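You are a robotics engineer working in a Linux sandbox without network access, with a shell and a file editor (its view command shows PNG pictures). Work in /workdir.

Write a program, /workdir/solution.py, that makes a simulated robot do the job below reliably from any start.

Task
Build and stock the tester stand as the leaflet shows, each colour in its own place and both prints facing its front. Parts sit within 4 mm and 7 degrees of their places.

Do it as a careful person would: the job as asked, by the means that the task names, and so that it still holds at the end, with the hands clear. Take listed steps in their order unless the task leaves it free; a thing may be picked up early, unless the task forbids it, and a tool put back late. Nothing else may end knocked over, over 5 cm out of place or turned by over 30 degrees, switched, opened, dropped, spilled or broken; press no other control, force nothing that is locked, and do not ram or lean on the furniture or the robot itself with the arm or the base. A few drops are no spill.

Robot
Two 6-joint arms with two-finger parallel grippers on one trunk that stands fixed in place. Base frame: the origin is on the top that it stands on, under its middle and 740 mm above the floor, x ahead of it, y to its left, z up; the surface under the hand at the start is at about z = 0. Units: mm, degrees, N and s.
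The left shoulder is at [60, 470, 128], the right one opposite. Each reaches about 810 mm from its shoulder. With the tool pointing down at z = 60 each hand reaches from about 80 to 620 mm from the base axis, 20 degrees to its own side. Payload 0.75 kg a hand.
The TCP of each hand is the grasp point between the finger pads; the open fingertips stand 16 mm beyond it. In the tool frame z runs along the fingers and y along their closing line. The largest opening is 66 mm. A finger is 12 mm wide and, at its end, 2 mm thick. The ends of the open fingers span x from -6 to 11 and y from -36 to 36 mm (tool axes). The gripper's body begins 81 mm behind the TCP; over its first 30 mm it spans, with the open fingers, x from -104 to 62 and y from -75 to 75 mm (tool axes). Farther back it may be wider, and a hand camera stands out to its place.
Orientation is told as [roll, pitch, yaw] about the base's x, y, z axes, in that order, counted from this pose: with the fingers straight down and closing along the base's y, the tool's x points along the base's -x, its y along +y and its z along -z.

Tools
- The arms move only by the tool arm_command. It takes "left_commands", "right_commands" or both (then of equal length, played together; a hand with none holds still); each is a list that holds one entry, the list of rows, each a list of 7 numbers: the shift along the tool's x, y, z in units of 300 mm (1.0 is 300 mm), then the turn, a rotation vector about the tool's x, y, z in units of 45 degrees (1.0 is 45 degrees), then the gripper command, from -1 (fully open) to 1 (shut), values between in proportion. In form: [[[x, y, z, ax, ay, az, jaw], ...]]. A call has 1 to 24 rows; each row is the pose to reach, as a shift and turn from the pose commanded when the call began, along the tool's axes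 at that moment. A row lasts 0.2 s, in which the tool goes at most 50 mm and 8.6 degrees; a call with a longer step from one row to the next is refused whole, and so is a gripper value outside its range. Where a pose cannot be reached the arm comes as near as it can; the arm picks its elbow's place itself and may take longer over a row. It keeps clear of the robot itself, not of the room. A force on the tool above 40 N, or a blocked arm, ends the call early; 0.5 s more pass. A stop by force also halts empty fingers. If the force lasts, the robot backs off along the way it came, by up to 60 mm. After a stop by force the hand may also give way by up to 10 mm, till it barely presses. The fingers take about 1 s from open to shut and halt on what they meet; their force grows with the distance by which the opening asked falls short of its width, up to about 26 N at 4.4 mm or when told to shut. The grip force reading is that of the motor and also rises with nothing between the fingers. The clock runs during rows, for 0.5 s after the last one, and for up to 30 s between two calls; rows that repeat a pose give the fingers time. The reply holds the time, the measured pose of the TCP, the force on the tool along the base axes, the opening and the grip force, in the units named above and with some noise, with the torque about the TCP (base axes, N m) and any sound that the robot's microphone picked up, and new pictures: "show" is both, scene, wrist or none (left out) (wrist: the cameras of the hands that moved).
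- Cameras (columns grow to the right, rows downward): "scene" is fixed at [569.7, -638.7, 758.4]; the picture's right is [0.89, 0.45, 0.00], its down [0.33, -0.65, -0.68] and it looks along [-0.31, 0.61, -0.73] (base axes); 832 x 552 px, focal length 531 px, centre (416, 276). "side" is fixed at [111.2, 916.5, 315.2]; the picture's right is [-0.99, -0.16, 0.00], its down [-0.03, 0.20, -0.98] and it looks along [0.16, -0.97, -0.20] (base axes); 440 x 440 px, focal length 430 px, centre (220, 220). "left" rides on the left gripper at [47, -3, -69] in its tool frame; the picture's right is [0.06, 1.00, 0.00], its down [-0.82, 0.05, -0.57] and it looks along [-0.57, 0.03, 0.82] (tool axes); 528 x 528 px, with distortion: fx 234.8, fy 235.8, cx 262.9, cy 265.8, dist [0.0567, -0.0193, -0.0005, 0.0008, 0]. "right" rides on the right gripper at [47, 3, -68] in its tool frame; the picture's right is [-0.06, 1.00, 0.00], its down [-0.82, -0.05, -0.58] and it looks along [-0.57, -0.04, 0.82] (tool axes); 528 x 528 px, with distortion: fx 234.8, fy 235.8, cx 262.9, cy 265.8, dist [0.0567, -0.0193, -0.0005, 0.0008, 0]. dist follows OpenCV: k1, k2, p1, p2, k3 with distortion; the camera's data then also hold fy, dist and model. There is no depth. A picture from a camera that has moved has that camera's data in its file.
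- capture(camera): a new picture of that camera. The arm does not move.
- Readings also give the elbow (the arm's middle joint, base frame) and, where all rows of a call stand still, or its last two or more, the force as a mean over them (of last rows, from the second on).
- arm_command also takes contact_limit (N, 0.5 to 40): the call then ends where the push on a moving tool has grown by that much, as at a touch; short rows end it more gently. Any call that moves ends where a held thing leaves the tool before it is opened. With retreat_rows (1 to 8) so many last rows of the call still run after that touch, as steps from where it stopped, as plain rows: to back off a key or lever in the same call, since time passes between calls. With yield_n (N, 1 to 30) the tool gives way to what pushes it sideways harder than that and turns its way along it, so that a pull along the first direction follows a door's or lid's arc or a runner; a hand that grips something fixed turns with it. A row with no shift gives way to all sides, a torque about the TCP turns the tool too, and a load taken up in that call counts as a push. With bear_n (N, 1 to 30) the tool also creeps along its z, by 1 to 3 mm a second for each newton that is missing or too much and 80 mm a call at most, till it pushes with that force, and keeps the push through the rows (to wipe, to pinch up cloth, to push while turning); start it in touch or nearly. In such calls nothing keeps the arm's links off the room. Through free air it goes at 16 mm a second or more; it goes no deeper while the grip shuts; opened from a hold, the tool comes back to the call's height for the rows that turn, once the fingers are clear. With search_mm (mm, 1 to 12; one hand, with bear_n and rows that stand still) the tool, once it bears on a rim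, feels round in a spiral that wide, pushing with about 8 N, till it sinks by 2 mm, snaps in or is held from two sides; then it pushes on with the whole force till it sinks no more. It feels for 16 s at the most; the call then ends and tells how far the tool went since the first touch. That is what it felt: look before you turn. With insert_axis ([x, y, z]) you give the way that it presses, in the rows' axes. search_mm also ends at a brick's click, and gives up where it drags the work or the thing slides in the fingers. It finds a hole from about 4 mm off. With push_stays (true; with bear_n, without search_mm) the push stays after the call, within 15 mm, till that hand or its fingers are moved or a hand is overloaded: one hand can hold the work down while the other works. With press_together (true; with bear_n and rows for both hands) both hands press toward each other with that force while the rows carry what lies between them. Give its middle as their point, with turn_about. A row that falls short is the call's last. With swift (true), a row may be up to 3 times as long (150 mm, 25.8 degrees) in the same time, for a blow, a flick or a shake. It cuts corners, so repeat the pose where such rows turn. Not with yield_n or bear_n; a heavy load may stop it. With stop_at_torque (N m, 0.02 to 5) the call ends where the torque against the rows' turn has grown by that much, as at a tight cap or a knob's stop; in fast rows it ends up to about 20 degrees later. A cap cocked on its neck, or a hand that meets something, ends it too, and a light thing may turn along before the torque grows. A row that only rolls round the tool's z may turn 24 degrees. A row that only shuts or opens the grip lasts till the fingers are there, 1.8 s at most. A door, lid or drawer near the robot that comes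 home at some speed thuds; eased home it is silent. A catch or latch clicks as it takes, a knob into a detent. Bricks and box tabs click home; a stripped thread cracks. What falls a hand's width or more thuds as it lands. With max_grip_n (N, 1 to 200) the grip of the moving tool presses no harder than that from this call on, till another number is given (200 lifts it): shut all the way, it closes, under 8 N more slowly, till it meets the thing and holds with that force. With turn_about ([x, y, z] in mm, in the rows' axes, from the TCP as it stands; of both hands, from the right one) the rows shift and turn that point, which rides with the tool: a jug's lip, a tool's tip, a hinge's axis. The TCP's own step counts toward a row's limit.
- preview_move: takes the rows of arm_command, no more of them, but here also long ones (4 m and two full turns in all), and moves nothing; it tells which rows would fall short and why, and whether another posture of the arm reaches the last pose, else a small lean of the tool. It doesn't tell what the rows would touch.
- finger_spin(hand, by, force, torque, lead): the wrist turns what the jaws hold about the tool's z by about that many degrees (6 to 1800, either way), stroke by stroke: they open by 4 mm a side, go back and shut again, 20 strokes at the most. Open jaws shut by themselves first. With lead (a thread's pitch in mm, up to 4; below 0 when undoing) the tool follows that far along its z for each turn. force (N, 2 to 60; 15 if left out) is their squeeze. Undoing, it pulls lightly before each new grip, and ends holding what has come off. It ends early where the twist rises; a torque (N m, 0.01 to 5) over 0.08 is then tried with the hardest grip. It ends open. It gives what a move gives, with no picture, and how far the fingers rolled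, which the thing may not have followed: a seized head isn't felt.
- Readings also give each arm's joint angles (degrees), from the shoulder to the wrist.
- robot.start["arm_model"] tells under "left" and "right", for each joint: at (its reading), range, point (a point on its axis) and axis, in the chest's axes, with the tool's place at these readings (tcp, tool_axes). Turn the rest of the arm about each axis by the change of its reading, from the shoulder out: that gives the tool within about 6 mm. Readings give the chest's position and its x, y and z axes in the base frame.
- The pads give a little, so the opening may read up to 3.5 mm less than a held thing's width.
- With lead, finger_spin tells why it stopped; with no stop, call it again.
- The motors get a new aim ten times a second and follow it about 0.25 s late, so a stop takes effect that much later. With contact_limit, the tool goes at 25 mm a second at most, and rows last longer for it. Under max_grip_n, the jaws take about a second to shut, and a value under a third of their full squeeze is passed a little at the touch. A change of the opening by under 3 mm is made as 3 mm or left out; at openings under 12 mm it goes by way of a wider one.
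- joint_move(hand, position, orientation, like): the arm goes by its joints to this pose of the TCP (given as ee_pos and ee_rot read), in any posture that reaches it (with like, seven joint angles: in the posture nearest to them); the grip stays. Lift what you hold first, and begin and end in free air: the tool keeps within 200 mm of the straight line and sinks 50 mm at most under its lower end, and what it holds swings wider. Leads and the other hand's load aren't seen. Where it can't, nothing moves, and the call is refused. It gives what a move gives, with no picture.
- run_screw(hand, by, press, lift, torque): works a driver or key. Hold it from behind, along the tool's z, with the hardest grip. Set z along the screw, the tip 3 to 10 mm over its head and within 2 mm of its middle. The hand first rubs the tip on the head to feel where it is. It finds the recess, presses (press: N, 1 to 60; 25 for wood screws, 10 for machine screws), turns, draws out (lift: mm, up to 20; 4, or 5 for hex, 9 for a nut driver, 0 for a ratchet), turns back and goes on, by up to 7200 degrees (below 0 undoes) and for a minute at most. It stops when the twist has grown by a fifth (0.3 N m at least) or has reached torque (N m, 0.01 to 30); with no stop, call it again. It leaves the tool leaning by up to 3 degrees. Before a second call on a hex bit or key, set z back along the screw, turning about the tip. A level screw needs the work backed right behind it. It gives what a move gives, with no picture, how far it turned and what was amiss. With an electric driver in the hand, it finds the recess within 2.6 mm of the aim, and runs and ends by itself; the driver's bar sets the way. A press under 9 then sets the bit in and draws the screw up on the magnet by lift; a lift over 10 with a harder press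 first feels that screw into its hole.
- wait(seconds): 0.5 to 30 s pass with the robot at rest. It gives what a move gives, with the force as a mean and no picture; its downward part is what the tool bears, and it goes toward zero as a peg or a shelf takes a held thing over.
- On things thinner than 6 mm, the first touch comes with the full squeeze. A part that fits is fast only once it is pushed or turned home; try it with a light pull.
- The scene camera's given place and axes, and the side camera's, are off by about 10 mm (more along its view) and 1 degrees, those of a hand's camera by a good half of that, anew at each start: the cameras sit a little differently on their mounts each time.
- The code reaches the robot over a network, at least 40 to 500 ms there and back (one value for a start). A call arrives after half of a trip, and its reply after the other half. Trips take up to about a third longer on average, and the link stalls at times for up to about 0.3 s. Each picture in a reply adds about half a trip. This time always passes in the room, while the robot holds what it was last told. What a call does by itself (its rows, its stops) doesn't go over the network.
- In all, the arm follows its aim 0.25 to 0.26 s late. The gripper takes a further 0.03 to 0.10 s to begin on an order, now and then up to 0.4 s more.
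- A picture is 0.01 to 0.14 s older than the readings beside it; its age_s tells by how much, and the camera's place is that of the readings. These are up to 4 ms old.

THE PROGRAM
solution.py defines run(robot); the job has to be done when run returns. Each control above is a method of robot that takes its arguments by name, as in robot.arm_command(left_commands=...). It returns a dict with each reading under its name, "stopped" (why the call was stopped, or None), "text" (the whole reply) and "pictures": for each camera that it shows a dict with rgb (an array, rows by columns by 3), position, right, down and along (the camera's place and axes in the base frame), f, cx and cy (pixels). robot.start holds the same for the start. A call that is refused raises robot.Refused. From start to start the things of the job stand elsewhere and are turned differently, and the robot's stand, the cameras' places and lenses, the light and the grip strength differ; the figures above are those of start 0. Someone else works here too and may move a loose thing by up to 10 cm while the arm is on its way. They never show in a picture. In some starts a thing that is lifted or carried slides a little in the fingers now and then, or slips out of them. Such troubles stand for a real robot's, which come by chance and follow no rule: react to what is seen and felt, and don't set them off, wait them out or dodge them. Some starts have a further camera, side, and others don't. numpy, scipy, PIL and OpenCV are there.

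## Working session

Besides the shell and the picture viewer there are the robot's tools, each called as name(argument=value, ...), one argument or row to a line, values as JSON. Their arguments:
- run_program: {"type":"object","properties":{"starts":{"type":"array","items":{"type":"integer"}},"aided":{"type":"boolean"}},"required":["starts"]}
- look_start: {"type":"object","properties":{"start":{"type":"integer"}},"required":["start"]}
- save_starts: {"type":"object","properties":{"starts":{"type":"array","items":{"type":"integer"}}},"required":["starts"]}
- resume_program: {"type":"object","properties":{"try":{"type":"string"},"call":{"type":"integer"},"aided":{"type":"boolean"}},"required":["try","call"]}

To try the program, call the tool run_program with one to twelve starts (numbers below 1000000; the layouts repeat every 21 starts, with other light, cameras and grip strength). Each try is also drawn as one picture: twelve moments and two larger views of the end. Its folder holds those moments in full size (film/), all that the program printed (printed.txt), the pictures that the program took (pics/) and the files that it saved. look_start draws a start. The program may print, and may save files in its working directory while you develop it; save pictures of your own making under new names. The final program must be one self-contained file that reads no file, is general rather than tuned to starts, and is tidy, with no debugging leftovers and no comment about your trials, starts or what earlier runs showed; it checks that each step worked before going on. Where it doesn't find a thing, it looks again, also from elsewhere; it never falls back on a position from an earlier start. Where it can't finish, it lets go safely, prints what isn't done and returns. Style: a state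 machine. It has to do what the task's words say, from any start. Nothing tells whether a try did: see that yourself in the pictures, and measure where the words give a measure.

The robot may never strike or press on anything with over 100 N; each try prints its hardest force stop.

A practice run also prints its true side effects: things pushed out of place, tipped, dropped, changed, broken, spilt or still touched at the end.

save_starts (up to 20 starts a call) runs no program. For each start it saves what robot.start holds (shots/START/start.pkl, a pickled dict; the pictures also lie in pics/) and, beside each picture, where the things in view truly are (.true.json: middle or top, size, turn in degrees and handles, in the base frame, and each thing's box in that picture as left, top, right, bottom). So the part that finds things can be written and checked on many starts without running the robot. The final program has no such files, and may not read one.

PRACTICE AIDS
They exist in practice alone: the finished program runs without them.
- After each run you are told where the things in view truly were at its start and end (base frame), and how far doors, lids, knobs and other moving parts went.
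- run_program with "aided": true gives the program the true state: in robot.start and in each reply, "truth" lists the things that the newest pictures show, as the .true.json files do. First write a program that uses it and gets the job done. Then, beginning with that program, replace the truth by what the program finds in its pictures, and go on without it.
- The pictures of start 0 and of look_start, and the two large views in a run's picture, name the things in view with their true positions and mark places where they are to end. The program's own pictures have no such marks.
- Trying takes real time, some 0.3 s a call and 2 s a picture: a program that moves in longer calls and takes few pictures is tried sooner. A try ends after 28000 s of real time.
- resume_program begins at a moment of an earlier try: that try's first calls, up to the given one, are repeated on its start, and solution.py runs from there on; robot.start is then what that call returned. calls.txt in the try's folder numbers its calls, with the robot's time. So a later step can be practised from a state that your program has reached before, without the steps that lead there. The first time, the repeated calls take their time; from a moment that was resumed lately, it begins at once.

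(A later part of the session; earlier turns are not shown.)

```bash
cd /workdir && cat dev/src/40_view.py dev/src/45_room.py
```

```text
# ---------------------------------------------------------------- pictures

# One finger in the tool frame, its y counted from the pad: the corners of its blade and of its root.
FINGER_PIECES = (np.array([(8.9, -0.4, 14), (8.9, 2.3, 14), (-1.4, 0, 15.1), (-25, 6.2, -49), (-24, 7, -57),
                           (-18.7, 7.7, -60), (19.5, 5.9, -39.5), (20, 27.5, -43)]),
                 np.array([(26, 5.2, -45), (26, 45, -45), (28, 5.2, -55), (21, 6, -61), (21, 45, -61),
                           (-18.7, 7.7, -60), (-18.7, 7.7, -81), (-18.7, 45, -81)]))


def camera_pose(picture):
    left, _, right = np.linalg.svd(np.array([picture["right"], picture["down"], picture["along"]]).T)
    return pose(left @ right, picture["position"])


class View:
    """A hand camera's picture with the readings that belong to it."""

    def __init__(self, picture, arm):
        self.arm, self.q, self.gap = arm, arm.q, arm.gap
        self.image = cv2.GaussianBlur(picture["rgb"].astype(np.float32), (0, 0), 0.8)
        self.focal = np.array([picture["f"], picture.get("fy", picture["f"])])
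        self.centre = np.array([picture["cx"], picture["cy"]])
        self.distortion = picture.get("dist", np.zeros(5))
        self.mask_fingers()

    @property
    def camera(self):
        return self.arm.tool(self.q) @ self.arm.mount()

    def mask_fingers(self, margin=3):
        mask = np.zeros(self.image.shape[:2], np.uint8)
        for side, corners in itertools.product((-1, 1), FINGER_PIECES):
            points = np.linspace(corners[:, None], corners[None], 7).reshape(-1, 3)
            points = apply(inv(self.arm.mount()), (points + [0, self.gap / 2, 0]) * [1, side, 1])
            cv2.fillConvexPoly(mask, cv2.convexHull(self.project(points, 6).round().astype(np.int32)), 1)
        self.usable = 1 - cv2.dilate(mask, np.ones((2 * margin + 1,) * 2, np.uint8))

    def project(self, points, widest=2.6):
        """Pixels of points in the camera's frame."""
        flat = points[..., :2] / np.maximum(points[..., 2:], 1e-3)
        flat = flat * np.minimum(1, widest / (norm(flat)[..., None] + 1e-9))
        x, y = flat[..., 0], flat[..., 1]
        k1, k2, p1, p2, k3 = self.distortion
        r = np.minimum(x * x + y * y, 2.8)
        gain = 1 + r * (k1 + r * (k2 + r * k3))
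        bent = np.stack([x * gain + 2 * p1 * x * y + p2 * (r + 2 * x * x),
                         y * gain + p1 * (r + 2 * y * y) + 2 * p2 * x * y], -1)
        return bent * self.focal + self.centre

    def sample(self, pixels):
        """The colours at these pixels, and whether they are in the picture and clear of the fingers."""
        flat = pixels.reshape(-1, 2).astype(np.float32)
        grid = np.concatenate([flat, np.zeros((-len(flat) % 256, 2), np.float32)]).reshape(-1, 256, 2)
        colours = cv2.remap(self.image, grid, None, cv2.INTER_LINEAR, borderMode=cv2.BORDER_REPLICATE)
        valid = cv2.remap(self.usable, grid, None, cv2.INTER_NEAREST)
        return (colours.reshape(-1, 3)[:len(flat)].reshape(pixels.shape[:-1] + (3,)),
                valid.reshape(-1)[:len(flat)].reshape(pixels.shape[:-1]) > 0)

    def colours_at(self, points):
        """The colours at points of the base frame."""
        return self.sample(self.project(apply(inv(self.camera), points)))


# ---------------------------------------------------------------- edge models
# An edge sample is a row: point, tangent, the way into the surface, colour contrast, weight.

WHITE, RED, BLUISH = (0.0, 0.2, 0.8), (0.7, -0.7, 0.0), (-0.8, 0.0, 0.8)
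DARK, BRIGHT, ANY = (-0.4, -0.4, -0.2), (0.2, 0.4, 0.4), (0.0, 0.0, 0.0)


def line_edge(start, end, inward, contrast, weight=1.0, step=4.0, margin=2.0):
    start, end = np.array(start, float), np.array(end, float)
    length = norm(end - start)
    tangent = (end - start) / length
    margin = min(margin, length / 3)
    along = np.linspace(margin, length - margin, max(3, int(length / step)))[:, None]
    return np.hstack([start + along * tangent, np.tile(np.r_[tangent, inward, contrast, weight], (len(along), 1))])


def rim_edges(x, y, width, depth, z, contrast, weight=1.0, is_hole=True, step=4.0):
    """The rim of a level rectangle."""
    corners = [(-1, -1), (1, -1), (1, 1), (-1, 1)]
    points = [(x + a * width / 2, y + b * depth / 2, z) for a, b in corners]
    outward = np.array([(0, -1, 0), (1, 0, 0), (0, 1, 0), (-1, 0, 0)]) * (1 if is_hole else -1)
    return np.vstack([line_edge(points[i], points[(i + 1) % 4], outward[i], contrast, weight, step) for i in range(4)])


def circle_edges(x, y, radius, z, contrast, weight=1.0, is_hole=True, count=32):
    angles = np.arange(count) * 2 * np.pi / count
    radial = np.stack([np.cos(angles), np.sin(angles), 0 * angles], 1)
    return np.hstack([[x, y, z] + radius * radial, np.cross(UP, radial), radial * (1 if is_hole else -1),
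                      np.tile(np.r_[contrast, weight], (count, 1))])


def box_edges(solid, eye, contrast, bevel=0.0, creases=0.0, step=4.0):
    """The outline of a box as the eye sees it, and with a weight of their own the edges inside it."""
    local, half, edges = solid.local(eye), solid.half - bevel, []
    for axis in range(3):
        first, second = (axis + 1) % 3, (axis + 2) % 3
        for a, b in itertools.product((-1, 1), repeat=2):
            normals = np.eye(3)[[first, second]] * [[a], [b]]
            facing = normals @ local > half[[first, second]]
            if not facing.any() or (facing.all() and not creases):
                continue
            middle, along = normals.sum(0) * half, np.eye(3)[axis]
            if facing.all():
                outward = normals.sum(0) / np.sqrt(2)
                style = (normals[0] - normals[1], ANY, creases)
            else:
                outward = np.cross(along, local - middle)
                outward *= np.sign(outward @ normals.sum(0)) / norm(outward)
                style = (-outward, contrast, 1.0)
            middle = middle + bevel * outward
            edges.append(line_edge(middle - along * half[axis], middle + along * half[axis], *style, step=step))
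    return placed_edges(np.vstack(edges), solid.place)


def placed_edges(edges, place):
    result = edges.copy()
    result[:, :3] = apply(place, edges[:, :3])
    for column in (3, 6):
        result[:, column:column + 3] = edges[:, column:column + 3] @ place[:3, :3].T
    return result


def wall_slant(edges, eye):
    """For rim edges: how far the wall under them is turned toward the eye, as a tangent."""
    sight = eye - edges[:, :3]
    return -(sight * edges[:, 6:9]).sum(1) / sight[:, 2]


class Match:
    """A model's pose that fits a picture, how sure it is, and the share of its edges that were found."""

    def __init__(self, place, covariance, support, count):
        self.place, self.covariance, self.support, self.count = place, covariance, support, count


def project_edges(view, relative, edges):
    """Where the edge samples lie in the picture, and their normals there."""
    pixels = view.project(apply(relative, edges[:, :3]))
    along = view.project(apply(relative, edges[:, :3] + edges[:, 3:6] * 0.5)) - pixels
    inward = view.project(apply(relative, edges[:, :3] + edges[:, 6:9] * 0.5)) - pixels
    normals = along[:, ::-1] * [-1, 1] / (norm(along)[:, None] + 1e-9)
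    return pixels, normals * np.where((normals * inward).sum(1) < 0, -1, 1)[:, None]


def edge_strength(steps, contrast):
    """How much colour steps look like the expected contrast; without one, any step counts."""
    return np.where(contrast.any(-1), (steps * contrast).sum(-1), norm(steps) * 0.6)


def search_edges(view, pixels, normals, contrast, reach):
    """The offset and the strength of the best edge along each normal, and whether it was in view."""
    stride = 0.5 if reach < 8 else 1.0
    offsets = np.arange(-reach - 1.5, reach + 1.51, stride)
    colours, valid = view.sample(pixels[:, None] + offsets[:, None] * normals[:, None])
    strength = edge_strength(colours[:, 2:] - colours[:, :-2], contrast[:, None]) / (2 * stride)
    strength = np.where(valid[:, 2:] & valid[:, :-2], strength, 0)
    offsets = offsets[2:-2]
    before, middle, after = strength[:, :-2], strength[:, 1:-1], strength[:, 2:]
    peaks = (middle >= before) & (middle > after) & (middle > 0) & valid[:, :-4] & valid[:, 4:]
    best = np.argmax(peaks * np.sqrt(abs(middle)) * np.exp(-0.5 * (offsets / reach) ** 2), 1)
    a, b, c, is_peak = (values[np.arange(len(best)), best] for values in (before, middle, after, peaks))
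    fine = np.clip((a - c) / (2 * (a - 2 * b + c) - 1e-9), -1, 1)
    centre = len(offsets) // 2 + 2
    return offsets[best] + fine * stride, b * is_peak, valid[:, centre - 3:centre + 4].all(1)


def visible_edges(model, camera, place, occluders):
    edges = model(apply(inv(place), camera[:3, 3]))
    points = apply(place, edges[:, :3])
    hidden = apply(inv(camera), points)[:, 2] < 15
    for solid in occluders:
        hidden |= solid.hides(camera[:3, 3], points, 2.0)
    return edges[~hidden]


def edge_scores(view, edges, shifts, span):
    """How well edges in the base frame show in the view under each of the shifts, from 0 to 1."""
    to_camera = inv(view.camera)
    normals = project_edges(view, to_camera, edges)[1]
    pixels = view.project(apply(to_camera, edges[:, :3] + shifts[:, None]))
    (inside, inside_valid), (outside, outside_valid) = (view.sample(pixels + way * normals) for way in (span, -span))
    strength, weights = edge_strength(inside - outside, edges[:, 9:12]), edges[:, 12] * (inside_valid & outside_valid)
    return (weights * strength / (abs(strength) + 12)).sum(1) / np.maximum(weights.sum(1), 0.6 * edges[:, 12].sum())


def match_edges(view, camera, model, guess, covariance, reaches=(6, 4, 3, 2, 2), occluders=(), start=None):
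    """Fits the model's pose to the edges in the view; the covariance, in the model's frame, holds it to the guess."""
    place = guess if start is None else start
    prior, to_camera = inv(covariance), inv(camera)
    information, support, count = prior, 0.0, 0
    for reach in reaches:
        edges = visible_edges(model, camera, place, occluders)
        if len(edges) < 6:
            return Match(place, covariance, 0.0, 0)
        pixels, normals = project_edges(view, to_camera @ place, edges)
        offsets, strength, in_view = search_edges(view, pixels, normals, edges[:, 9:12], reach)
        targets = pixels + offsets[:, None] * normals
        trust = edges[:, 12] * in_view * np.clip((strength - 1.2) / 3, 0, 1) / 0.8 ** 2
        for _ in range(4):
            relative = to_camera @ place
            points = apply(relative, edges[:, :3])
            pixels = view.project(points)
            pulls = np.stack([((view.project(points + 0.01 * axis) - pixels) * normals).sum(1) / 0.01
                              for axis in relative[:3, :3].T], 1)
            system = np.hstack([pulls, np.cross(edges[:, :3], pulls)])
            misses = ((targets - pixels) * normals).sum(1)
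            weights = trust / (1 + (misses / max(0.5, reach / 5)) ** 2) / max(1, reach / 4)
            information = prior + system.T @ (system * weights[:, None])
            pull = system.T @ (weights * misses) - prior @ untwist(inv(guess) @ place)
            place = place @ twist(np.linalg.solve(information, pull))
        count = int(in_view.sum())
        found = in_view & (strength > 2) & (abs(misses) < 1.2)
        support = (edges[:, 12] * found).sum() / max((edges[:, 12] * in_view).sum(), 1e-9)
    return Match(place, inv(information), support, count)



def finger_edges(gap):
    lines = (((8.8, -0.45, 14), (-1.4, 0, 15.1), (0, 0, -1), 1.5), ((-1.4, 0, 15.1), (-22.4, 5.8, -42), (1, 0, 0), 2),
             ((8.9, 2.3, 13.9), (16.5, 19.6, -25), (-1, -1, 0), 2))
    return np.vstack([line_edge(*(np.array([start, end, inward]) + np.outer([1, 1, 0], [0, gap / 2, 0])) * [1, side, 1],
                                DARK, step=step) for side in (-1, 1) for start, end, inward, step in lines])


def find_mount(view):
    """Where the camera truly sits on the hand, from the outline of the fingers; None if they do not show well."""
    view.usable[:] = 1
    edges, tool = finger_edges(view.gap), inv(view.arm.rough_mount)
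    normals = project_edges(view, tool, edges)[1]
    shifts = np.stack(np.meshgrid(np.arange(-16, 17, 1.5), np.arange(-16, 17, 1.5), np.arange(-28, 29, 2)), -1).reshape(-1, 3)
    pixels = view.project(apply(tool, edges[::3, :3]) + shifts[:, None])
    outside, inside = (np.log(view.sample(pixels + way * normals[::3])[0].sum(-1) + 30) for way in (-4, 4))
    start = shift(*shifts[np.clip(outside - inside, -0.3, 0.6).mean(1).argmax()]) @ tool
    match = match_edges(view, np.eye(4), lambda eye: edges, tool, moved(spread((6, 6, 12), 0.6), inv(tool)),
                        (10, 7, 5, 3, 2, 2), start=start)
    return inv(match.place) if match.support > 0.75 else None


# ---------------------------------------------------------------- keeping clear

FINGER_SECTIONS = np.array([(-81, -25, 24, 4, 34), (-50, -27, 28, 5, 33), (-42, -23, 26, 5.8, 30),
                            (-25, -16, 16.5, 4, 19.6), (15, -1.5, 9, 0, 2.3)])
HAND_BODY = (block(50, 150, -100, -80), block(40, 22, -92, -66, 44), block(54, 44, -135, -83, -78),
             block(70, 40, -135, -100, -20), block(76, 76, -215, -135))
PINCH = np.array([3.7, 0.0, 12.0])


def with_room(points, room):
    return np.column_stack([points, np.broadcast_to(room, len(points))])


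@functools.cache
def hand_skin(opening):
    """Points on the hand in the tool frame, each with the room that it needs around it."""
    rings = []
    for z in (15, 11, 7, 2, -4, -11, -18, -26, -34, -43, -53, -66):
        x0, x1, y0, y1 = (np.interp(z, FINGER_SECTIONS[:, 0], column) for column in FINGER_SECTIONS.T[1:])
        ring = np.array([(x, y + opening / 2, z) for x in np.linspace(x0, x1, 4) for y in (y0, y1)])
        rings += [with_room(ring * [1, side, 1], 0.8 + 0.07 * (15 - z)) for side in (-1, 1)]
    return np.vstack(rings + [with_room(solid.surface(22), 8) for solid in HAND_BODY])


def link(start, end, radius):
    along = (end - start) / norm(end - start)
    across = np.cross(UP, along) / norm(np.cross(UP, along))
    return Solid(pose(np.column_stack([along, across, np.cross(along, across)]), (start + end) / 2),
                 (norm(end - start) / 2 + radius, radius, radius))


def arm_solids(arm):
    _, (_, shoulder, elbow, wrist, _, _), tool = arm.chain.frames(arm.q + arm.joint_errors(arm.q))
    hand = [block(60, 150, -81, -35), block(30, 100, -35, 16), *HAND_BODY]
    return [link(shoulder, elbow + UP, 50), link(elbow, wrist, 45)] + [solid.at(tool) for solid in hand]


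def clearance(poses, skin, solids, enough=25.0):
    """For each pose, by how much the skin's points clear the table and the solids."""
    points = np.einsum("nij,pj->npi", poses[:, :3, :3], skin[:, :3]) + poses[:, None, :3, 3]
    return points_clearance(points, skin[:, 3], solids, enough)


def points_clearance(points, room, solids, enough=25.0):
    result = np.minimum((points[..., 2] - room).min(1), enough)
    low, high = (points - room[:, None]).min(1) - enough, (points + room[:, None]).max(1) + enough
    for solid in solids:
        centre, extent = solid.place[:3, 3], abs(solid.place[:3, :3]) @ solid.half
        near = ((centre + extent > low) & (centre - extent < high)).all(1) & (result > -enough)
        if near.any():
            result[near] = np.minimum(result[near], (solid.distance(points[near]) - room).min(1))
    return result


def arm_clearance(arm, q, skin, solids):
    """For each set of joint readings, by how much the whole arm clears the table and the solids."""
    _, origins, tools = arm.chain.frames(q + arm.joint_errors(q))
    forearm = np.swapaxes(np.linspace(origins[:, 2], origins[:, 4], 7), 0, 1)
    return np.minimum(clearance(tools, skin, solids), points_clearance(forearm, np.full(7, 50.0), solids))


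def plan_path(arm, goal, skin, solids, wanted):
    """Joint waypoints to the goal that keep clear: straight on, or by way of raised and drawn-in postures."""
    levers = np.array([700, 700, 500, 250, 250, 130])
    ends = np.array([arm.q, goal])
    room = np.minimum(arm_clearance(arm, ends, skin, solids) - 1.5, wanted)

    def is_clear(start, end):
        samples = np.linspace(start, end, int(abs(end - start) @ levers / 20) + 3)
        needed = np.minimum((room + 0.06 * (abs(samples[:, None] - ends) @ levers)).min(1), wanted)
        return all((arm_clearance(arm, samples[part], skin, solids) >= needed[part]).all()
                   for part in (slice(2, None, 5), slice(None)) if len(samples[part]))

    def detours(end):
        tool = arm.tool(end)
        inward = (arm.chain.shoulder - tool[:3, 3]) * [1, 1, 0]
        inward /= norm(inward)
        steps = np.array(list(itertools.product((0, 30, 70, 130, 200), (0, 30, 90, 170), (0, -50, 50))))[1:]
        tools = np.array([shift(*step @ [UP, inward, np.cross(UP, inward)]) @ tool for step in steps])
        q = arm.joints(tools)
        usable = arm.reaches(tools) & (abs(q - end).max(1) < 80 * DEG)
        return [(0, end)] + [(abs(step) @ [1, 1, 2], via) for step, via in zip(steps[usable], q[usable]) if is_clear(end, via)]

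    if is_clear(*ends):
        return [goal]
    pairs = sorted(itertools.product(detours(arm.q), detours(goal)), key=lambda pair: pair[0][0] + pair[1][0])
    for (_, first), (_, second) in pairs[1:60] + pairs[60::len(pairs) // 150 + 1]:
        if is_clear(first, second):
            return [first, second, goal]
    return None


def attitudes(yaws, tilts, leans=(0,)):
    """Tool orientations: turned about the vertical, tilted about the closing line, leant across it."""
    return np.array([turn(z=yaw) @ pose(TOOL_DOWN) @ turn(y=tilt) @ turn(x=lean)
                     for yaw in yaws for tilt in tilts for lean in leans])


def viewpoints(arm, target, distances, orientations):
    """Tool poses from which the camera has the target in the middle of what the fingers leave free."""
    sight = np.array([-0.12, 0, 0.99])
    return np.concatenate([shift(*target) @ orientations @ shift(*-(arm.mount()[:3, 3] + distance * sight))
                           for distance in distances])


def informative(arm, tools, count):
    """The joint readings, among these tool poses, that tell most about the arm's errors."""
    q = arm.joints(tools)
    systems = []
    for angles, tool, load in zip(q, tools, arm.chain.load(q)):
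        jacobian = arm.chain.jacobian(angles, apply(tool, (0, 0, 120))) / np.repeat([0.4, 0.2 * DEG], 3)[:, None]
        systems.append(np.hstack([jacobian, (jacobian * load)[:, 1:5], np.eye(6)[:, [0, 1, 5]] * [2.5, 2.5, 300]]))
    gains = np.swapaxes(systems, 1, 2) @ systems
    known = np.diag(1 / np.r_[Arm.CALIBRATION_SPREAD[:10], 50, 50, 1] ** 2)
    chosen = []
    for _ in range(count):
        chosen.append(np.linalg.slogdet(known + gains)[1].argmax())
        known = known + gains[chosen[-1]]
        gains[abs(q - q[chosen[-1]]).max(1) < 22 * DEG] = 0
    return q[chosen]
```

```bash
cd /workdir && cat dev/src/50_parts.py dev/src/60_find.py dev/src/70_cell.py
```

```text
# ---------------------------------------------------------------- the kit
# Plinth frame: origin under its middle, x along the lipstick row, -y toward its front.
# Every part has its origin in the middle of its underside and the plinth's axes when it is in its place.

PLINTH_TOP = 22.0
ROW_Y, HEADER_Y, STRIP_Y, POT_Y, PANEL_X = 18.0, 64.0, -68.0, -38.0, 104.0
LIPSTICK_X, POT_X = np.arange(6) * 31 - 77.5, np.array([-68.0, 0, 68])
SLOT_FLOOR, DECK_LEVEL, LIPSTICK_FLOOR, POT_FLOOR = 6.0, 62.0, 17.0, 15.0
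PLINTH_BLOCK = block(232, 154, 0, PLINTH_TOP)

PLINTH_RIM = rim_edges(0, 0, 232, 154, PLINTH_TOP, WHITE, is_hole=False)
PLINTH_SLOTS = np.vstack([rim_edges(0, y, 171, 4.6, PLINTH_TOP - 1.3, WHITE) for y in (HEADER_Y, STRIP_Y)]
                         + [rim_edges(x, ROW_Y, 6.6, 56.8, PLINTH_TOP - 1.3, WHITE) for x in (-PANEL_X, PANEL_X)])
PLINTH_POCKETS = np.vstack([rim_edges(x, ROW_Y, 21.8, 21.8, PLINTH_TOP - 1.3, WHITE, 0.3) for x in LIPSTICK_X]
                           + [circle_edges(x, POT_Y, 20.8, PLINTH_TOP - 1.3, WHITE, 0.3) for x in POT_X])
DECK_HOLES = np.vstack([rim_edges(x, 0, 20.2, 20.2, 4.7, RED, 0.6) for x in LIPSTICK_X]
                       + [rim_edges(x, 0, 7.2, 21.2, 4.7, RED, 0.6) for x in (-PANEL_X, PANEL_X)])

# Rack frame: origin under its middle, x from the side panels toward the header card.
RACK_BLOCK = block(220, 195, 0, 16)
RACK_PLACES = {"first side panel": planar(-70.5, -40, -90, 4), "second side panel": planar(-70.5, 40, -90, 4),
               "front strip": planar(19.5, 0, -90, 4), "header card": planar(94.5, 0, -90, 4)}
REST_SOLIDS = [block(136, 12, -14, 0), block(12, 80, -14, 0, -62), block(12, 80, -14, 0, 62)]

# Leaflet frame: origin at the middle of its foot, x away from the reader.
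LEAFLET_SOLIDS = [block(50, 424, 0, 326, 23).at(turn(y=35)), block(130, 424, 0, 100, 135)]
LEAFLET_PAGE = shift(z=2.5) @ turn(y=35) @ turn(z=-90) @ turn(x=90)
PLAN_ON_PAGE = shift(131.5, 46.5) @ np.diag([0.4635, 0.4635, 1, 1])


def level_outline(solid, eye, contrast):
    edges = box_edges(solid, eye, contrast)
    return edges[edges[:, 5] == 0]


def plinth_outline(eye):
    return level_outline(PLINTH_BLOCK, eye, (-0.5, 0, 0.8))


def plinth_edges(eye):
    rim = PLINTH_RIM.copy()
    rim[wall_slant(rim, eye) > 0, 12] = 0.3
    holes = np.vstack([PLINTH_SLOTS, PLINTH_POCKETS])
    slant = wall_slant(holes, eye)
    return np.vstack([rim, holes[(slant > -0.9) & (slant < np.where(holes[:, 12] < 1, 0.25, 0.7))]])


def rack_edges(eye):
    return level_outline(RACK_BLOCK, eye, BLUISH)


def leaflet_edges(eye):
    """The lower right corner of the leaflet with the red bar of its view from above."""
    corner = [line_edge((40, 0, 0), (210, 0, 0), (0, 1, 0), WHITE), line_edge((210, 0, 0), (210, 110, 0), (-1, 0, 0), WHITE)]
    bar = rim_edges(131.5, 55, 107, 26.5, 0, RED, is_hole=False)
    return placed_edges(np.vstack(corner + [bar]), LEAFLET_PAGE)


class Kind:
    """What all parts of one sort have in common."""

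    solids, symmetries = (), (0,)
    width, margin = 0.0, 7.0
    lift = 25.0

    def __init__(self):
        grips = [(shift(*point) @ attitudes([azimuth], [tilt])[0] @ shift(*-PINCH), cost + tilt_cost(tilt))
                 for point, azimuth, tilts, cost in self.pinches() for tilt in tilts]
        self.grips, self.grip_costs = (np.array(column) for column in zip(*grips))
        self.skin = with_room(np.vstack([solid.surface(14) for solid in self.solids]), 2.0)

    def pinches(self):
        """Where the part may be pinched: the point, the azimuth of the tool, its tilts and a cost."""
        raise NotImplementedError

    def edges(self, eye, colour):
        raise NotImplementedError


def tilt_cost(tilt):
    """Small tilts are best, and those that turn the camera toward the part's side."""
    return (abs(tilt + 5) / 20) ** 2 * (2 if tilt > 0 else 1)


class Panel(Kind):
    solids, symmetries = (block(6, 56, 0, 56), block(6, 20, 56, 68)), (0, 180)
    width = 6.0

    def pinches(self):
        return [((0, 0, 44), azimuth, range(-50, 41, 10), 0) for azimuth in (90, -90)]

    def edges(self, eye, colour):
        found = []
        for solid, other in zip(self.solids, self.solids[::-1]):
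            edges = box_edges(solid, eye, DARK, bevel=0.4, step=3)
            beyond = eye + (edges[:, :3] - eye) * 3
            found.append(edges[~other.hides(eye, beyond, 0.8)])
        return np.vstack(found)


class Deck(Kind):
    solids, symmetries = (block(232, 56, 0, 6),), (0, 180)
    width = 56.0

    def pinches(self):
        return [((x, 0, 1), azimuth, range(-40, 31, 10), abs(x) / 8) for azimuth in (0, 180) for x in (0, -18, 18, -36, 36)]

    def edges(self, eye, colour):
        holes = DECK_HOLES.copy()
        slant = wall_slant(holes, eye)
        holes[slant > 0, 2] = 1.3
        return np.vstack([box_edges(self.solids[0], eye, RED), holes[abs(slant) < 0.9]])


class Lipstick(Kind):
    solids, symmetries = (block(19, 19, 0, 74),), (0, 90, 180, 270)
    width = 19.0

    def pinches(self):
        return [((0, 0, 63), azimuth, (-60, -50, -40, -30, -20, -10, 0, 15, 30, 45), 0) for azimuth in (0, 90, 180, 270)]

    def edges(self, eye, colour):
        edges = box_edges(self.solids[0], eye, ANY, bevel=0.8, creases=0.4, step=3)
        edges[(edges[:, 2] < 17) & (edges[:, 12] == 1), 9:12] = DARK
        edges[(edges[:, 2] < 1) & (edges[:, 5] == 0), 12] = 0.4
        band = rim_edges(0, 0, 19, 19, 18, DARK, 1.5, step=2)
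        band = band[(band[:, 6:9] * (eye - band[:, :3])).sum(1) > 0.1 * norm(eye)]
        band[:, 6:9] = -UP
        return np.vstack([edges, band])


class Pot(Kind):
    solids, symmetries = (block(40, 40, 0, 28, is_round=True),), range(0, 360, 15)
    width = 40.0
    CONTRASTS = dict(green=(-0.8, 0.7, 0), yellow=(0.35, 0.4, -0.85), blue=(-0.7, 0, 0.7))

    def pinches(self):
        return [((0, 0, 17), azimuth, range(-50, 31, 10), 0) for azimuth in range(0, 360, 15)]

    def edges(self, eye, colour):
        top, lower = (circle_edges(0, 0, radius, z, self.CONTRASTS[colour], is_hole=False, count=60)
                      for radius, z in ((19.7, 27.3), (20, 15.4)))
        return np.where(wall_slant(top, eye)[:, None] > 0, lower, top)


class Card(Kind):
    """A white board whose print is on its -y face."""

    width = 4.0

    def __init__(self, height):
        self.height, self.solids = height, (block(170, 4, 0, height),)
        super().__init__()

    def pinches(self):
        return [((x, 0, self.height - 11), azimuth, range(-50, 41, 10), abs(x) / 25)
                for azimuth in (0, 180) for x in (0, -34, 34, -60, 60)]

    def edges(self, eye, colour):
        edges = box_edges(self.solids[0], eye, BRIGHT, creases=1.0)
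        is_crease = ~edges[:, 9:12].any(1)
        on_print = (edges[:, 1] < 0) & (abs(edges[:, 4]) < 0.5) & (eye[1] < -2)
        edges[on_print, 6:9] = (self.solids[0].place[:3, 3] - edges[on_print, :3]) * [1, 0, 1] * (1 - abs(edges[on_print, 3:6]))
        edges[on_print, 6:9] /= norm(edges[on_print, 6:9])[:, None]
        edges[on_print, 9:12] = RED
        return edges[on_print | ~is_crease]


PANEL, DECK, LIPSTICK, POT, HEADER, STRIP = Panel(), Deck(), Lipstick(), Pot(), Card(135), Card(36)


class Part:
    """One part of the kit: where it is, and where it belongs in the plinth's frame."""

    def __init__(self, name, kind, place, colour=None):
        self.name, self.kind, self.place, self.colour = name, kind, place, colour
        self.seat = None

    def solids(self):
        return [solid.at(self.place) for solid in self.kind.solids]

    def edges(self, eye):
        return self.kind.edges(eye, self.colour)

# ---------------------------------------------------------------- finding things

def ground_grid(x_range, y_range, z, cell):
    x, y = np.meshgrid(np.arange(*x_range, cell), np.arange(*y_range, cell))
    return np.stack([x, y, np.full(x.shape, float(z))], -1)


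def table_colour(view):
    """The colour of the wooden top in this view."""
    colours, valid = view.colours_at(ground_grid((0, 560), (-520, 420), 0, 8))
    red, green, blue = np.moveaxis(colours + 1, -1, 0)
    wooden = valid & (red > 1.05 * green) & (green > 1.15 * blue) & (red < 1.6 * green) & (green > 40)
    return np.median(colours[wooden], 0) if wooden.sum() > 20 else np.array([185.0, 145.0, 100.0])


def best_placements(evidence, grid, inside, yaws, count):
    """Slides a shape over a map of evidence for and against it; `inside` weighs points of the shape's frame."""
    cell = grid[0, 1, 0] - grid[0, 0, 0]
    reach = int(160 / cell) * cell
    around = ground_grid((-reach, reach + 1), (-reach, reach + 1), 0, cell)
    scores = np.array([cv2.filter2D(evidence.astype(np.float32), -1, inside(apply(turn(z=-yaw), around)).astype(np.float32),
                                    borderType=cv2.BORDER_CONSTANT) for yaw in yaws])
    found = []
    for _ in range(count):
        k, row, column = np.unravel_index(scores.argmax(), scores.shape)
        found.append(planar(*grid[row, column, :2], yaws[k]))
        near = abs((yaws - yaws[k] + 90) % 180 - 90) < 25
        scores[near[:, None, None] & (norm(grid - grid[row, column]) < 35)] = -np.inf
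    return found


def rectangle(width, depth, border):
    def inside(points):
        excess = np.maximum(abs(points[..., 0]) - width / 2, abs(points[..., 1]) - depth / 2)
        return np.where(excess < 0, 1.0, np.where(excess < border, -1.0, 0.0))
    return inside


def leeway(view, place, mm, degrees, slack):
    """The covariance of a thing that stands on the table, seen by a camera whose own pose is a little off."""
    return spread((mm, mm, 0.01), (0.01, 0.01, degrees)) + moved(spread(*slack), inv(place) @ view.camera)


def find_plinth(view, slack, occluders=()):
    """Searches the whole view for the plinth."""
    grid = ground_grid((20, 560), (-280, 320), PLINTH_TOP, 4)
    colours, valid = view.colours_at(grid)
    ratio = (colours + 2) / table_colour(view)
    evidence = np.clip(np.minimum(np.log(ratio[..., 2] / ratio[..., 0]) - 0.25, ratio[..., 1] - 0.7) * 8, -1, 1) * valid
    matches = []
    for guess in best_placements(evidence, grid, rectangle(232, 154, 20), np.arange(0, 180, 5), 3):
        covariance = leeway(view, guess, 15, 6, slack)
        rough = match_edges(view, view.camera, plinth_outline, guess, covariance, (20, 14, 9, 6), occluders).place
        for flip in (turn(), turn(z=180)):
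            matches.append(match_edges(view, view.camera, plinth_edges, guess @ flip, moved(covariance, flip),
                                       (10, 7, 5, 3, 2, 2), occluders, start=rough @ flip))
    best = max(matches, key=lambda match: match.support * min(match.count, 250))
    return best if best.support > 0.85 and best.count > 150 else None


def calibrate(arms, sightings, plinth):
    """Finds the arms' joint errors, their cameras' mounts and the plinth's place from views of the plinth.

    A sighting is a view, the plinth's pose in its camera's frame and the covariance of that pose.
    Returns the plinth's place and how badly each sighting fits, in standard deviations.
    """
    size = len(Arm.CALIBRATION_SPREAD)
    groups = []
    for index, arm in enumerate(arms):
        own = [k for k, sighting in enumerate(sightings) if sighting[0].arm is arm]
        if own:
            seen = np.array([sightings[k][1] for k in own])
            noise = [sightings[k][2] + moved(spread(0.25, 0.05), inv(sightings[k][1])) for k in own]
            groups.append((index, own, np.array([sightings[k][0].q for k in own]), seen, inv(np.linalg.cholesky(noise))))

    def misses(unknowns):
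        result = np.zeros((len(sightings), 6))
        for index, own, q, seen, whiten in groups:
            calibration = unknowns[index * size:(index + 1) * size] * Arm.CALIBRATION_SPREAD
            cameras = arms[index].tool(q, calibration) @ arms[index].mount(calibration)
            result[own] = (whiten @ untwist(inv(cameras @ seen) @ planar(*unknowns[-3:]))[..., None])[..., 0]
        return result

    def residuals(unknowns):
        result = misses(unknowns)
        return np.r_[(result / (1 + (result ** 2).mean(1, keepdims=True) / 4) ** 0.25).ravel(), unknowns[:-3]]

    first = np.r_[np.concatenate([arm.calibration / Arm.CALIBRATION_SPREAD for arm in arms]), plinth[:2, 3], yaw_of(plinth)]
    unknowns = least_squares(residuals, first, method="lm").x
    for index, arm in enumerate(arms):
        arm.calibration = unknowns[index * size:(index + 1) * size] * Arm.CALIBRATION_SPREAD
    return planar(*unknowns[-3:]), norm(misses(unknowns)) / np.sqrt(6)



# ---------------------------------------------------------------- the two arms in their room

POST = block(90, 90, 0, 700, is_round=True)
UNSEEN = [block(700, 1300, 0, 80, 300), block(330, 700, 0, 145, 300, 440),
          *(solid.at(planar(425, y, 0)) for solid in LEAFLET_SOLIDS for y in (-100, 300, 700))]


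class Cell:
    """Both arms, what stands around them, and safe travel among it."""

    def __init__(self, robot):
        self.robot = robot
        self.arms = [Arm(robot, "left"), Arm(robot, "right")]
        self.fixtures = {"post": [POST], "unseen": UNSEEN}
        self.plinth = None
        self.parts = []

    def other(self, arm):
        return self.arms[arm is self.arms[0]]

    def obstacles(self, arm, ignored=()):
        solids = [solid for group in self.fixtures.values() for solid in group] + arm_solids(self.other(arm))
        if self.plinth is not None:
            solids.append(PLINTH_BLOCK.at(self.plinth))
        return solids + [solid for part in self.parts if part not in ignored and part is not arm.held
                         for solid in part.solids()]

    def skin(self, arm):
        return hand_skin(arm.opening)

    def travel(self, arm, goal):
        """Takes the arm through free air to these joint readings."""
        skin, solids = self.skin(arm), self.obstacles(arm)
        path = plan_path(arm, goal, skin, solids, 12) or plan_path(arm, goal, skin, solids, 3)
        if path is None:
            raise Setback("no free way for the %s arm" % arm.name)
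        before = path[-2] if len(path) > 1 else arm.q
        if arm.follow(path):
            raise Setback("the %s arm was stopped on its way" % arm.name)
        arm.learn_bias(before)

    def park(self, arm):
        goal = arm.joints(pose(TOOL_DOWN, arm.chain.shoulder * [0, 0.92, 0] + [280, 0, 230]))
        if abs(goal - arm.q)[:3].max() > 3 * DEG:
            self.travel(arm, goal)

    def free(self, arm, tools, room=15.0):
        """Those of the tool poses that the arm reaches with room to spare."""
        tools = tools[arm.reaches(tools)]
        if not len(tools):
            return tools
        return tools[arm_clearance(arm, arm.joints(tools), self.skin(arm), self.obstacles(arm)) >= room]

    def nearest(self, arm, tools):
        """The joint readings of the tool pose that takes the least travel and the least bent wrist."""
        q = arm.joints(tools)
        return q[(abs(q - arm.q) @ [2, 2, 2, 1, 1, 0.4] + abs(q[:, 3])).argmin()]

    def find_mounts(self):
        for arm in self.arms:
            mount = find_mount(View(self.robot.start["pictures"][arm.name], arm))
            for x in (260, 200, 320):
                if mount is None:
                    self.travel(arm, arm.joints(pose(TOOL_DOWN, (x, arm.chain.shoulder[1] * 0.6, 230))))
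                    mount = find_mount(arm.look())
            if mount is None:
                raise Setback("the %s camera does not show the fingers" % arm.name)
            arm.rough_mount = mount

    def first_sight_of_plinth(self, arm):
        for x, y in ((270, 20), (340, 20), (190, 20), (270, 120), (270, -80)):
            tools = self.free(arm, viewpoints(arm, (x, y, 0), (340,), attitudes((-30, 0, 30), (0,), (-20, -10, 0, 10, 20))))
            if len(tools):
                self.travel(arm, self.nearest(arm, tools))
                view = arm.look()
                match = find_plinth(view, (8, 4))
                if match:
                    return view, match
        raise Setback("the plinth is not to be seen")

    def calibrate(self):
        """Learns where each hand truly is by looking at the plinth from many postures."""
        sightings = []
        for arm in self.arms:
            self.park(self.other(arm))
            view, match = self.first_sight_of_plinth(arm)
            sightings.append((view, inv(view.camera) @ match.place, match.covariance))
            self.plinth = calibrate(self.arms, sightings, levelled(match.place))[0]
            tools = self.free(arm, viewpoints(arm, self.plinth[:3, 3], (215, 270), attitudes(
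                range(-180, 180, 20), (-30, -15, 0, 15, 30), (-25, 0, 25))), 22)
            for goal in sorted(informative(arm, tools, 8), key=lambda q: q[5]):
                self.travel(arm, goal)
                view = arm.look()
                match = find_plinth(view, (8, 4))
                if match:
                    sightings.append((view, inv(view.camera) @ match.place, match.covariance))
                    self.plinth, misses = calibrate(self.arms, sightings, self.plinth)
            print(arm.name, misses.round(1))

    def view_of(self, arm, target, distances, orientations, room=15.0):
        """A picture of the target from the handiest of these viewpoints, or None if none is to be had."""
        tools = self.free(arm, viewpoints(arm, target, distances, orientations), room)
        if not len(tools):
            return None
        self.travel(arm, self.nearest(arm, tools))
        return arm.look()
```

```bash
cd /workdir && cat dev/off.py dev/rec.py dev/build.sh dev/exp6.py dev/t_cal3.py dev/mont.py; cat start0/pics/000_scene.true.json 2>/dev/null | head -50; ls shots/0 shots/0/pics
```

```text
import sys,pickle,glob,json,time,types
sys.path.insert(0,'/workdir/dev')
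exec(''.join(open(f).read() for f in sorted(glob.glob('/workdir/dev/src/*.py'))))
from mont import mont
np.set_printoptions(suppress=True,linewidth=220,precision=2)
def load(d):
    log=pickle.load(open(d+'/log.pkl','rb'))
    fs={c:sorted(glob.glob(d+f'/pics/*_{c}.png')) for c in('left','right','scene','side')}
    n={c:0 for c in fs}
    for o in log:
        for c,p in o.get('pictures',{}).items():
            p['file']=fs[c][n[c]];n[c]+=1
    return log
def mkarms(start): 
    r=types.SimpleNamespace(start=start);return [Arm(r,'left'),Arm(r,'right')]
def mkview(o,arm):
    p=dict(o['pictures'][arm.name])
    if 'rgb' not in p: p['rgb']=cv2.imread(p['file'])[:,:,::-1]
    arm.read(o);v=View(p,arm);v.file=p.get('file','');v.rgb=p['rgb'];return v
def draw(v,items=(),scale=1,gain=1.0,mask=False):
    im=cv2.convertScaleAbs(np.ascontiguousarray(v.rgb[:,:,::-1]),alpha=gain)
    if mask: im[cv2.morphologyEx(v.usable,cv2.MORPH_GRADIENT,np.ones((2,2),'u1'))>0]=(255,255,0)
    im=cv2.resize(im,None,fx=scale,fy=scale,interpolation=cv2.INTER_CUBIC)
    for model,place,*rest in items:
        cam=rest[0] if rest else v.camera
        e=model(apply(inv(place),cam[:3,3]))
        for u in v.project(apply(inv(cam)@place,e[:,:3])):
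            u=((u+.5)*scale-.5).round().astype(int)
            if 0<=u[0]<im.shape[1] and 0<=u[1]<im.shape[0]: im[u[1]:u[1]+1+(scale>1),u[0]:u[0]+1+(scale>1)]=(0,255,0)
    cv2.putText(im,getattr(v,'file','')[-13:-4],(3,14),0,0.5,(0,255,255),1)
    return im
def tw(T): return untwist(T)/np.repeat([1,DEG],3)
def mounted(start):
    arms=mkarms(start)
    for a in arms: a.rough_mount=find_mount(mkview(start,a))
    return arms
def truth(o,name): return [t for t in o['truth'] if t['name']==name]
class EndOfLog(Exception): pass
class Replay:
    Refused=RuntimeError
    def __init__(s,d,quiet=False): s.log=load(d);s.i=0;s.start=s._get(0);s.quiet=quiet
    def _get(s,i):
        o=dict(s.log[i]);o['pictures']={c:dict(p,rgb=cv2.imread(p['file'])[:,:,::-1]) for c,p in o['pictures'].items()};return o
    def __getattr__(s,name):
        def call(**kw):
            s.i+=1
            if s.i>=len(s.log): raise EndOfLog()
            if s.log[s.i]['call']!=name or s.log[s.i]['args'].get('show')!=kw.get('show'): raise EndOfLog('diverged at %d'%s.i)
            return s._get(s.i)
        return call
def calibrated(d):
    log=load(d);notes=pickle.load(open(d+'/notes.pkl','rb'));arms=mkarms(log[0]);n=[n for n in notes if n['kind']=='cal'][-1]
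    for a,c,m in zip(arms,n['cals'],n['mounts']): a.calibration=c;a.rough_mount=m
    return log,arms,n['plinth'],notes
def tagged(log,arms,*tags): return [mkview(o,a) for o in log if o['tag'] in tags for a in arms if a.name in o['pictures']]
def rectify(v,plane,xr,yr,s=5,cam=None,tick=10,gamma=1):
    cam=v.camera if cam is None else cam
    x,y=np.meshgrid(np.arange(xr[0],xr[1],1/s),np.arange(yr[1],yr[0],-1/s))
    u=v.project(apply(inv(cam)@plane,np.stack([x,y,0*x],-1))).astype('f4')
    im=cv2.remap(np.ascontiguousarray(v.rgb[:,:,::-1]),u,None,cv2.INTER_CUBIC);im=(255*(im/255.)**gamma).astype('u1')
    for a in range(-300,300,tick):
        if xr[0]<a<xr[1]:
            c=int(round((a-xr[0])*s));im[::6,c]=(0,255,0);cv2.putText(im,str(a),(c+1,10),0,.35,(0,255,255))
        if yr[0]<a<yr[1]:
            r=int(round((yr[1]-a)*s));im[r,::6]=(0,255,0);cv2.putText(im,str(a),(1,r-1),0,.35,(0,255,255))
    return im
XZ=turn(x=90);YZ=turn(z=90)@turn(x=90)


# ---- dev only: recording
import pickle, time, traceback
LOG = []
TAG = {}


class Recorder:
    def __init__(self, robot):
        self._robot, self.start, self.Refused = robot, robot.start, robot.Refused
        self._keep(robot.start, 'start', {})

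    def _keep(self, o, name, kw):
        d = {k: v for k, v in o.items() if k != 'pictures'}
        d['pictures'] = {c: {a: b for a, b in p.items() if a != 'rgb'} for c, p in o.get('pictures', {}).items()}
        d.update(call=name, args=kw, tag=TAG.get('tag'))
        LOG.append(d)

    def __getattr__(self, name):
        def call(**kw):
            o = getattr(self._robot, name)(**kw)
            self._keep(o, name, kw)
            return o
        return call


NOTES = []


def note(kind, **kw):
    NOTES.append(dict(kind=kind, at=len(LOG) - 1, **kw))


_run = run


def run(robot):
    np.set_printoptions(suppress=True, linewidth=220, precision=2)
    t0 = time.process_time()
    try:
        _run(Recorder(robot))
    except Exception:
        traceback.print_exc(file=__import__('sys').stdout)
    print('calls', len(LOG), 'pictures', sum(len(o['pictures']) for o in LOG), 'cpu', round(time.process_time() - t0), 't', LOG[-1].get('t'))
    pickle.dump(LOG, open('log.pkl', 'wb'))
    pickle.dump(NOTES, open('notes.pkl', 'wb'))
#!/bin/bash
# build.sh [extra files]: dev build with recorder;  build.sh final: the real thing
cd /workdir
if [ "$1" = final ]; then cat dev/src/*.py > solution.py; else cat dev/src/*.py "$@" dev/rec.py > solution.py; fi
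python3 -m py_compile solution.py && wc -l solution.py
def run(robot):
    c=Cell(robot);L,R=c.arms
    c.find_mounts();TAG['tag']='cal';c.calibrate()
    note('cal',cals=[a.calibration for a in c.arms],mounts=[a.rough_mount for a in c.arms],plinth=c.plinth)
    TAG['tag']='survey'
    def sweep(a,spots):
        for x,y,d in spots:
            for att in (attitudes([0],[0]),attitudes((-20,0,20),(-12,0,12),(-12,0,12)),attitudes((-30,0,30),(-25,0,25),(-25,0,25))):
                if c.view_of(a,(x,y,0),(d,),att): break
            else: print('none',x,y)
    sweep(R,[(100,-110,330),(270,-130,330),(440,-130,330),(550,-230,330),(500,-380,330),(370,-390,330),(230,-390,330),(80,-300,330)])
    TAG['tag']='leaflet'
    if not c.view_of(R,(520,-110,50),(280,),attitudes((0,20),(-25,))): print('no leaflet view')
    TAG['tag']='survey'
    c.park(R)
    sweep(L,[(90,130,330),(220,230,340),(350,230,340),(470,100,330)])
from off import *
import off,os
if not os.path.exists('/tmp/sight.pkl'):
    D={}
    for d in sorted(glob.glob('runs/011_*'))+['runs/010_start17']:
        log=load(d);arms=mounted(log[0]);S=[]
        for i,o in enumerate(log):
            for k,a in enumerate(arms):
                if o['tag'] in('cal',) and a.name in o['pictures']:
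                    v=mkview(o,a);m=find_plinth(v,(8,4))
                    if m: S.append((k,v.q,inv(v.camera)@m.place,m.covariance,i,levelled(m.place)))
                    else: print('miss',v.file)
        D[d]=S,[a.rough_mount for a in arms]
    pickle.dump(D,open('/tmp/sight.pkl','wb'))
D=pickle.load(open('/tmp/sight.pkl','rb'))
EX={'none':[],'base':[0,1,2],'basetilt':[3,4],'base5':[0,1,2,3,4],'links':[5,6,7],'gain':[8,9,10,11,12,13],'all':list(range(14))}
SP=np.array([4,4,4,.01,.01,2,2,2,.01,.01,.01,.01,.01,.01])
for d,(S,M) in D.items():
    log=load(d);arms=mkarms(log[0]);out=''
    tr=[t for o in log for t in o.get('truth',[]) if t['name']=='tester plinth'][0];W=planar(*tr['centre'][:2],tr['yaw'])
    for a,m in zip(arms,M): a.rough_mount=m
    base=[(a.chain.upper.copy(),a.chain.forearm,a.chain.hand) for a in arms]
    for nm,idx in EX.items():
        n=16+len(idx)
        def res(x):
            r=[]
            for k,a in enumerate(arms):
                s=[t for t in S if t[0]==k]
                if not s: continue
                c=x[k*n:k*n+16]*Arm.CALIBRATION_SPREAD;e=np.zeros(14);e[idx]=x[k*n+16:k*n+n];e*=SP
                u,f,h=base[k];a.chain.upper=u*(1+e[5]/300);a.chain.forearm=f+e[6];a.chain.hand=h+e[7]
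                q=np.array([t[1] for t in s]);seen=np.array([t[2] for t in s])
                B=shift(*a.chain.shoulder)@twist(np.r_[e[:5],0])@shift(*-a.chain.shoulder)
                cam=B@a.tool(q*(1+e[8:]),c)@a.mount(c)
                wh=inv(np.linalg.cholesky([t[3]+moved(spread(.25,.05),inv(t[2])) for t in s]))
                r.append((wh@untwist(inv(cam@seen)@planar(*x[-3:]))[...,None]).ravel())
            return np.r_[np.concatenate(r),x[:-3]]
        s=least_squares(res,np.r_[np.zeros(2*n),S[0][5][:2,3],yaw_of(S[0][5])],method='lm')
        out+=f' {nm} {2*s.cost:.0f}'
        if nm in('none','base5'): out+=str(tw(inv(W)@planar(*s.x[-3:]))[[0,1,5]].round(1))
        if nm=='base5': ex=[(s.x[k*n+16:k*n+n]*SP[idx]/[1,1,1,DEG,DEG]).round(1) for k in(0,1)]
    print(d[5:],len(S),out,*ex)
import sys,cv2,numpy as np
def mont(ims,cols,out,scale=1):
    h=max(i.shape[0] for i in ims);w=max(i.shape[1] for i in ims)
    ims=[np.pad(i,((0,h-i.shape[0]),(0,w-i.shape[1]),(0,0))) for i in ims]
    while len(ims)%cols: ims.append(np.zeros_like(ims[0]))
    m=np.vstack([np.hstack(ims[i:i+cols]) for i in range(0,len(ims),cols)])
    if scale!=1: m=cv2.resize(m,None,fx=scale,fy=scale,interpolation=cv2.INTER_CUBIC if scale>1 else cv2.INTER_AREA)
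    cv2.imwrite(out,m)
if __name__=='__main__':
    cols=int(sys.argv[1]);sc=float(sys.argv[2])
    ims=[]
    for f in sys.argv[3:]:
        im=cv2.imread(f); cv2.putText(im,f.split('/')[-1][:-4],(3,14),0,0.5,(0,255,255),1); ims.append(im)
    mont(ims,cols,'/workdir/v/a.png',sc)
shots/0:
pics
start.pkl

shots/0/pics:
000_left.json
000_left.png
000_left.true.json
000_right.json
000_right.png
000_right.true.json
000_scene.json
000_scene.png
000_scene.true.json
000_side.json
000_side.png
000_side.true.json
```

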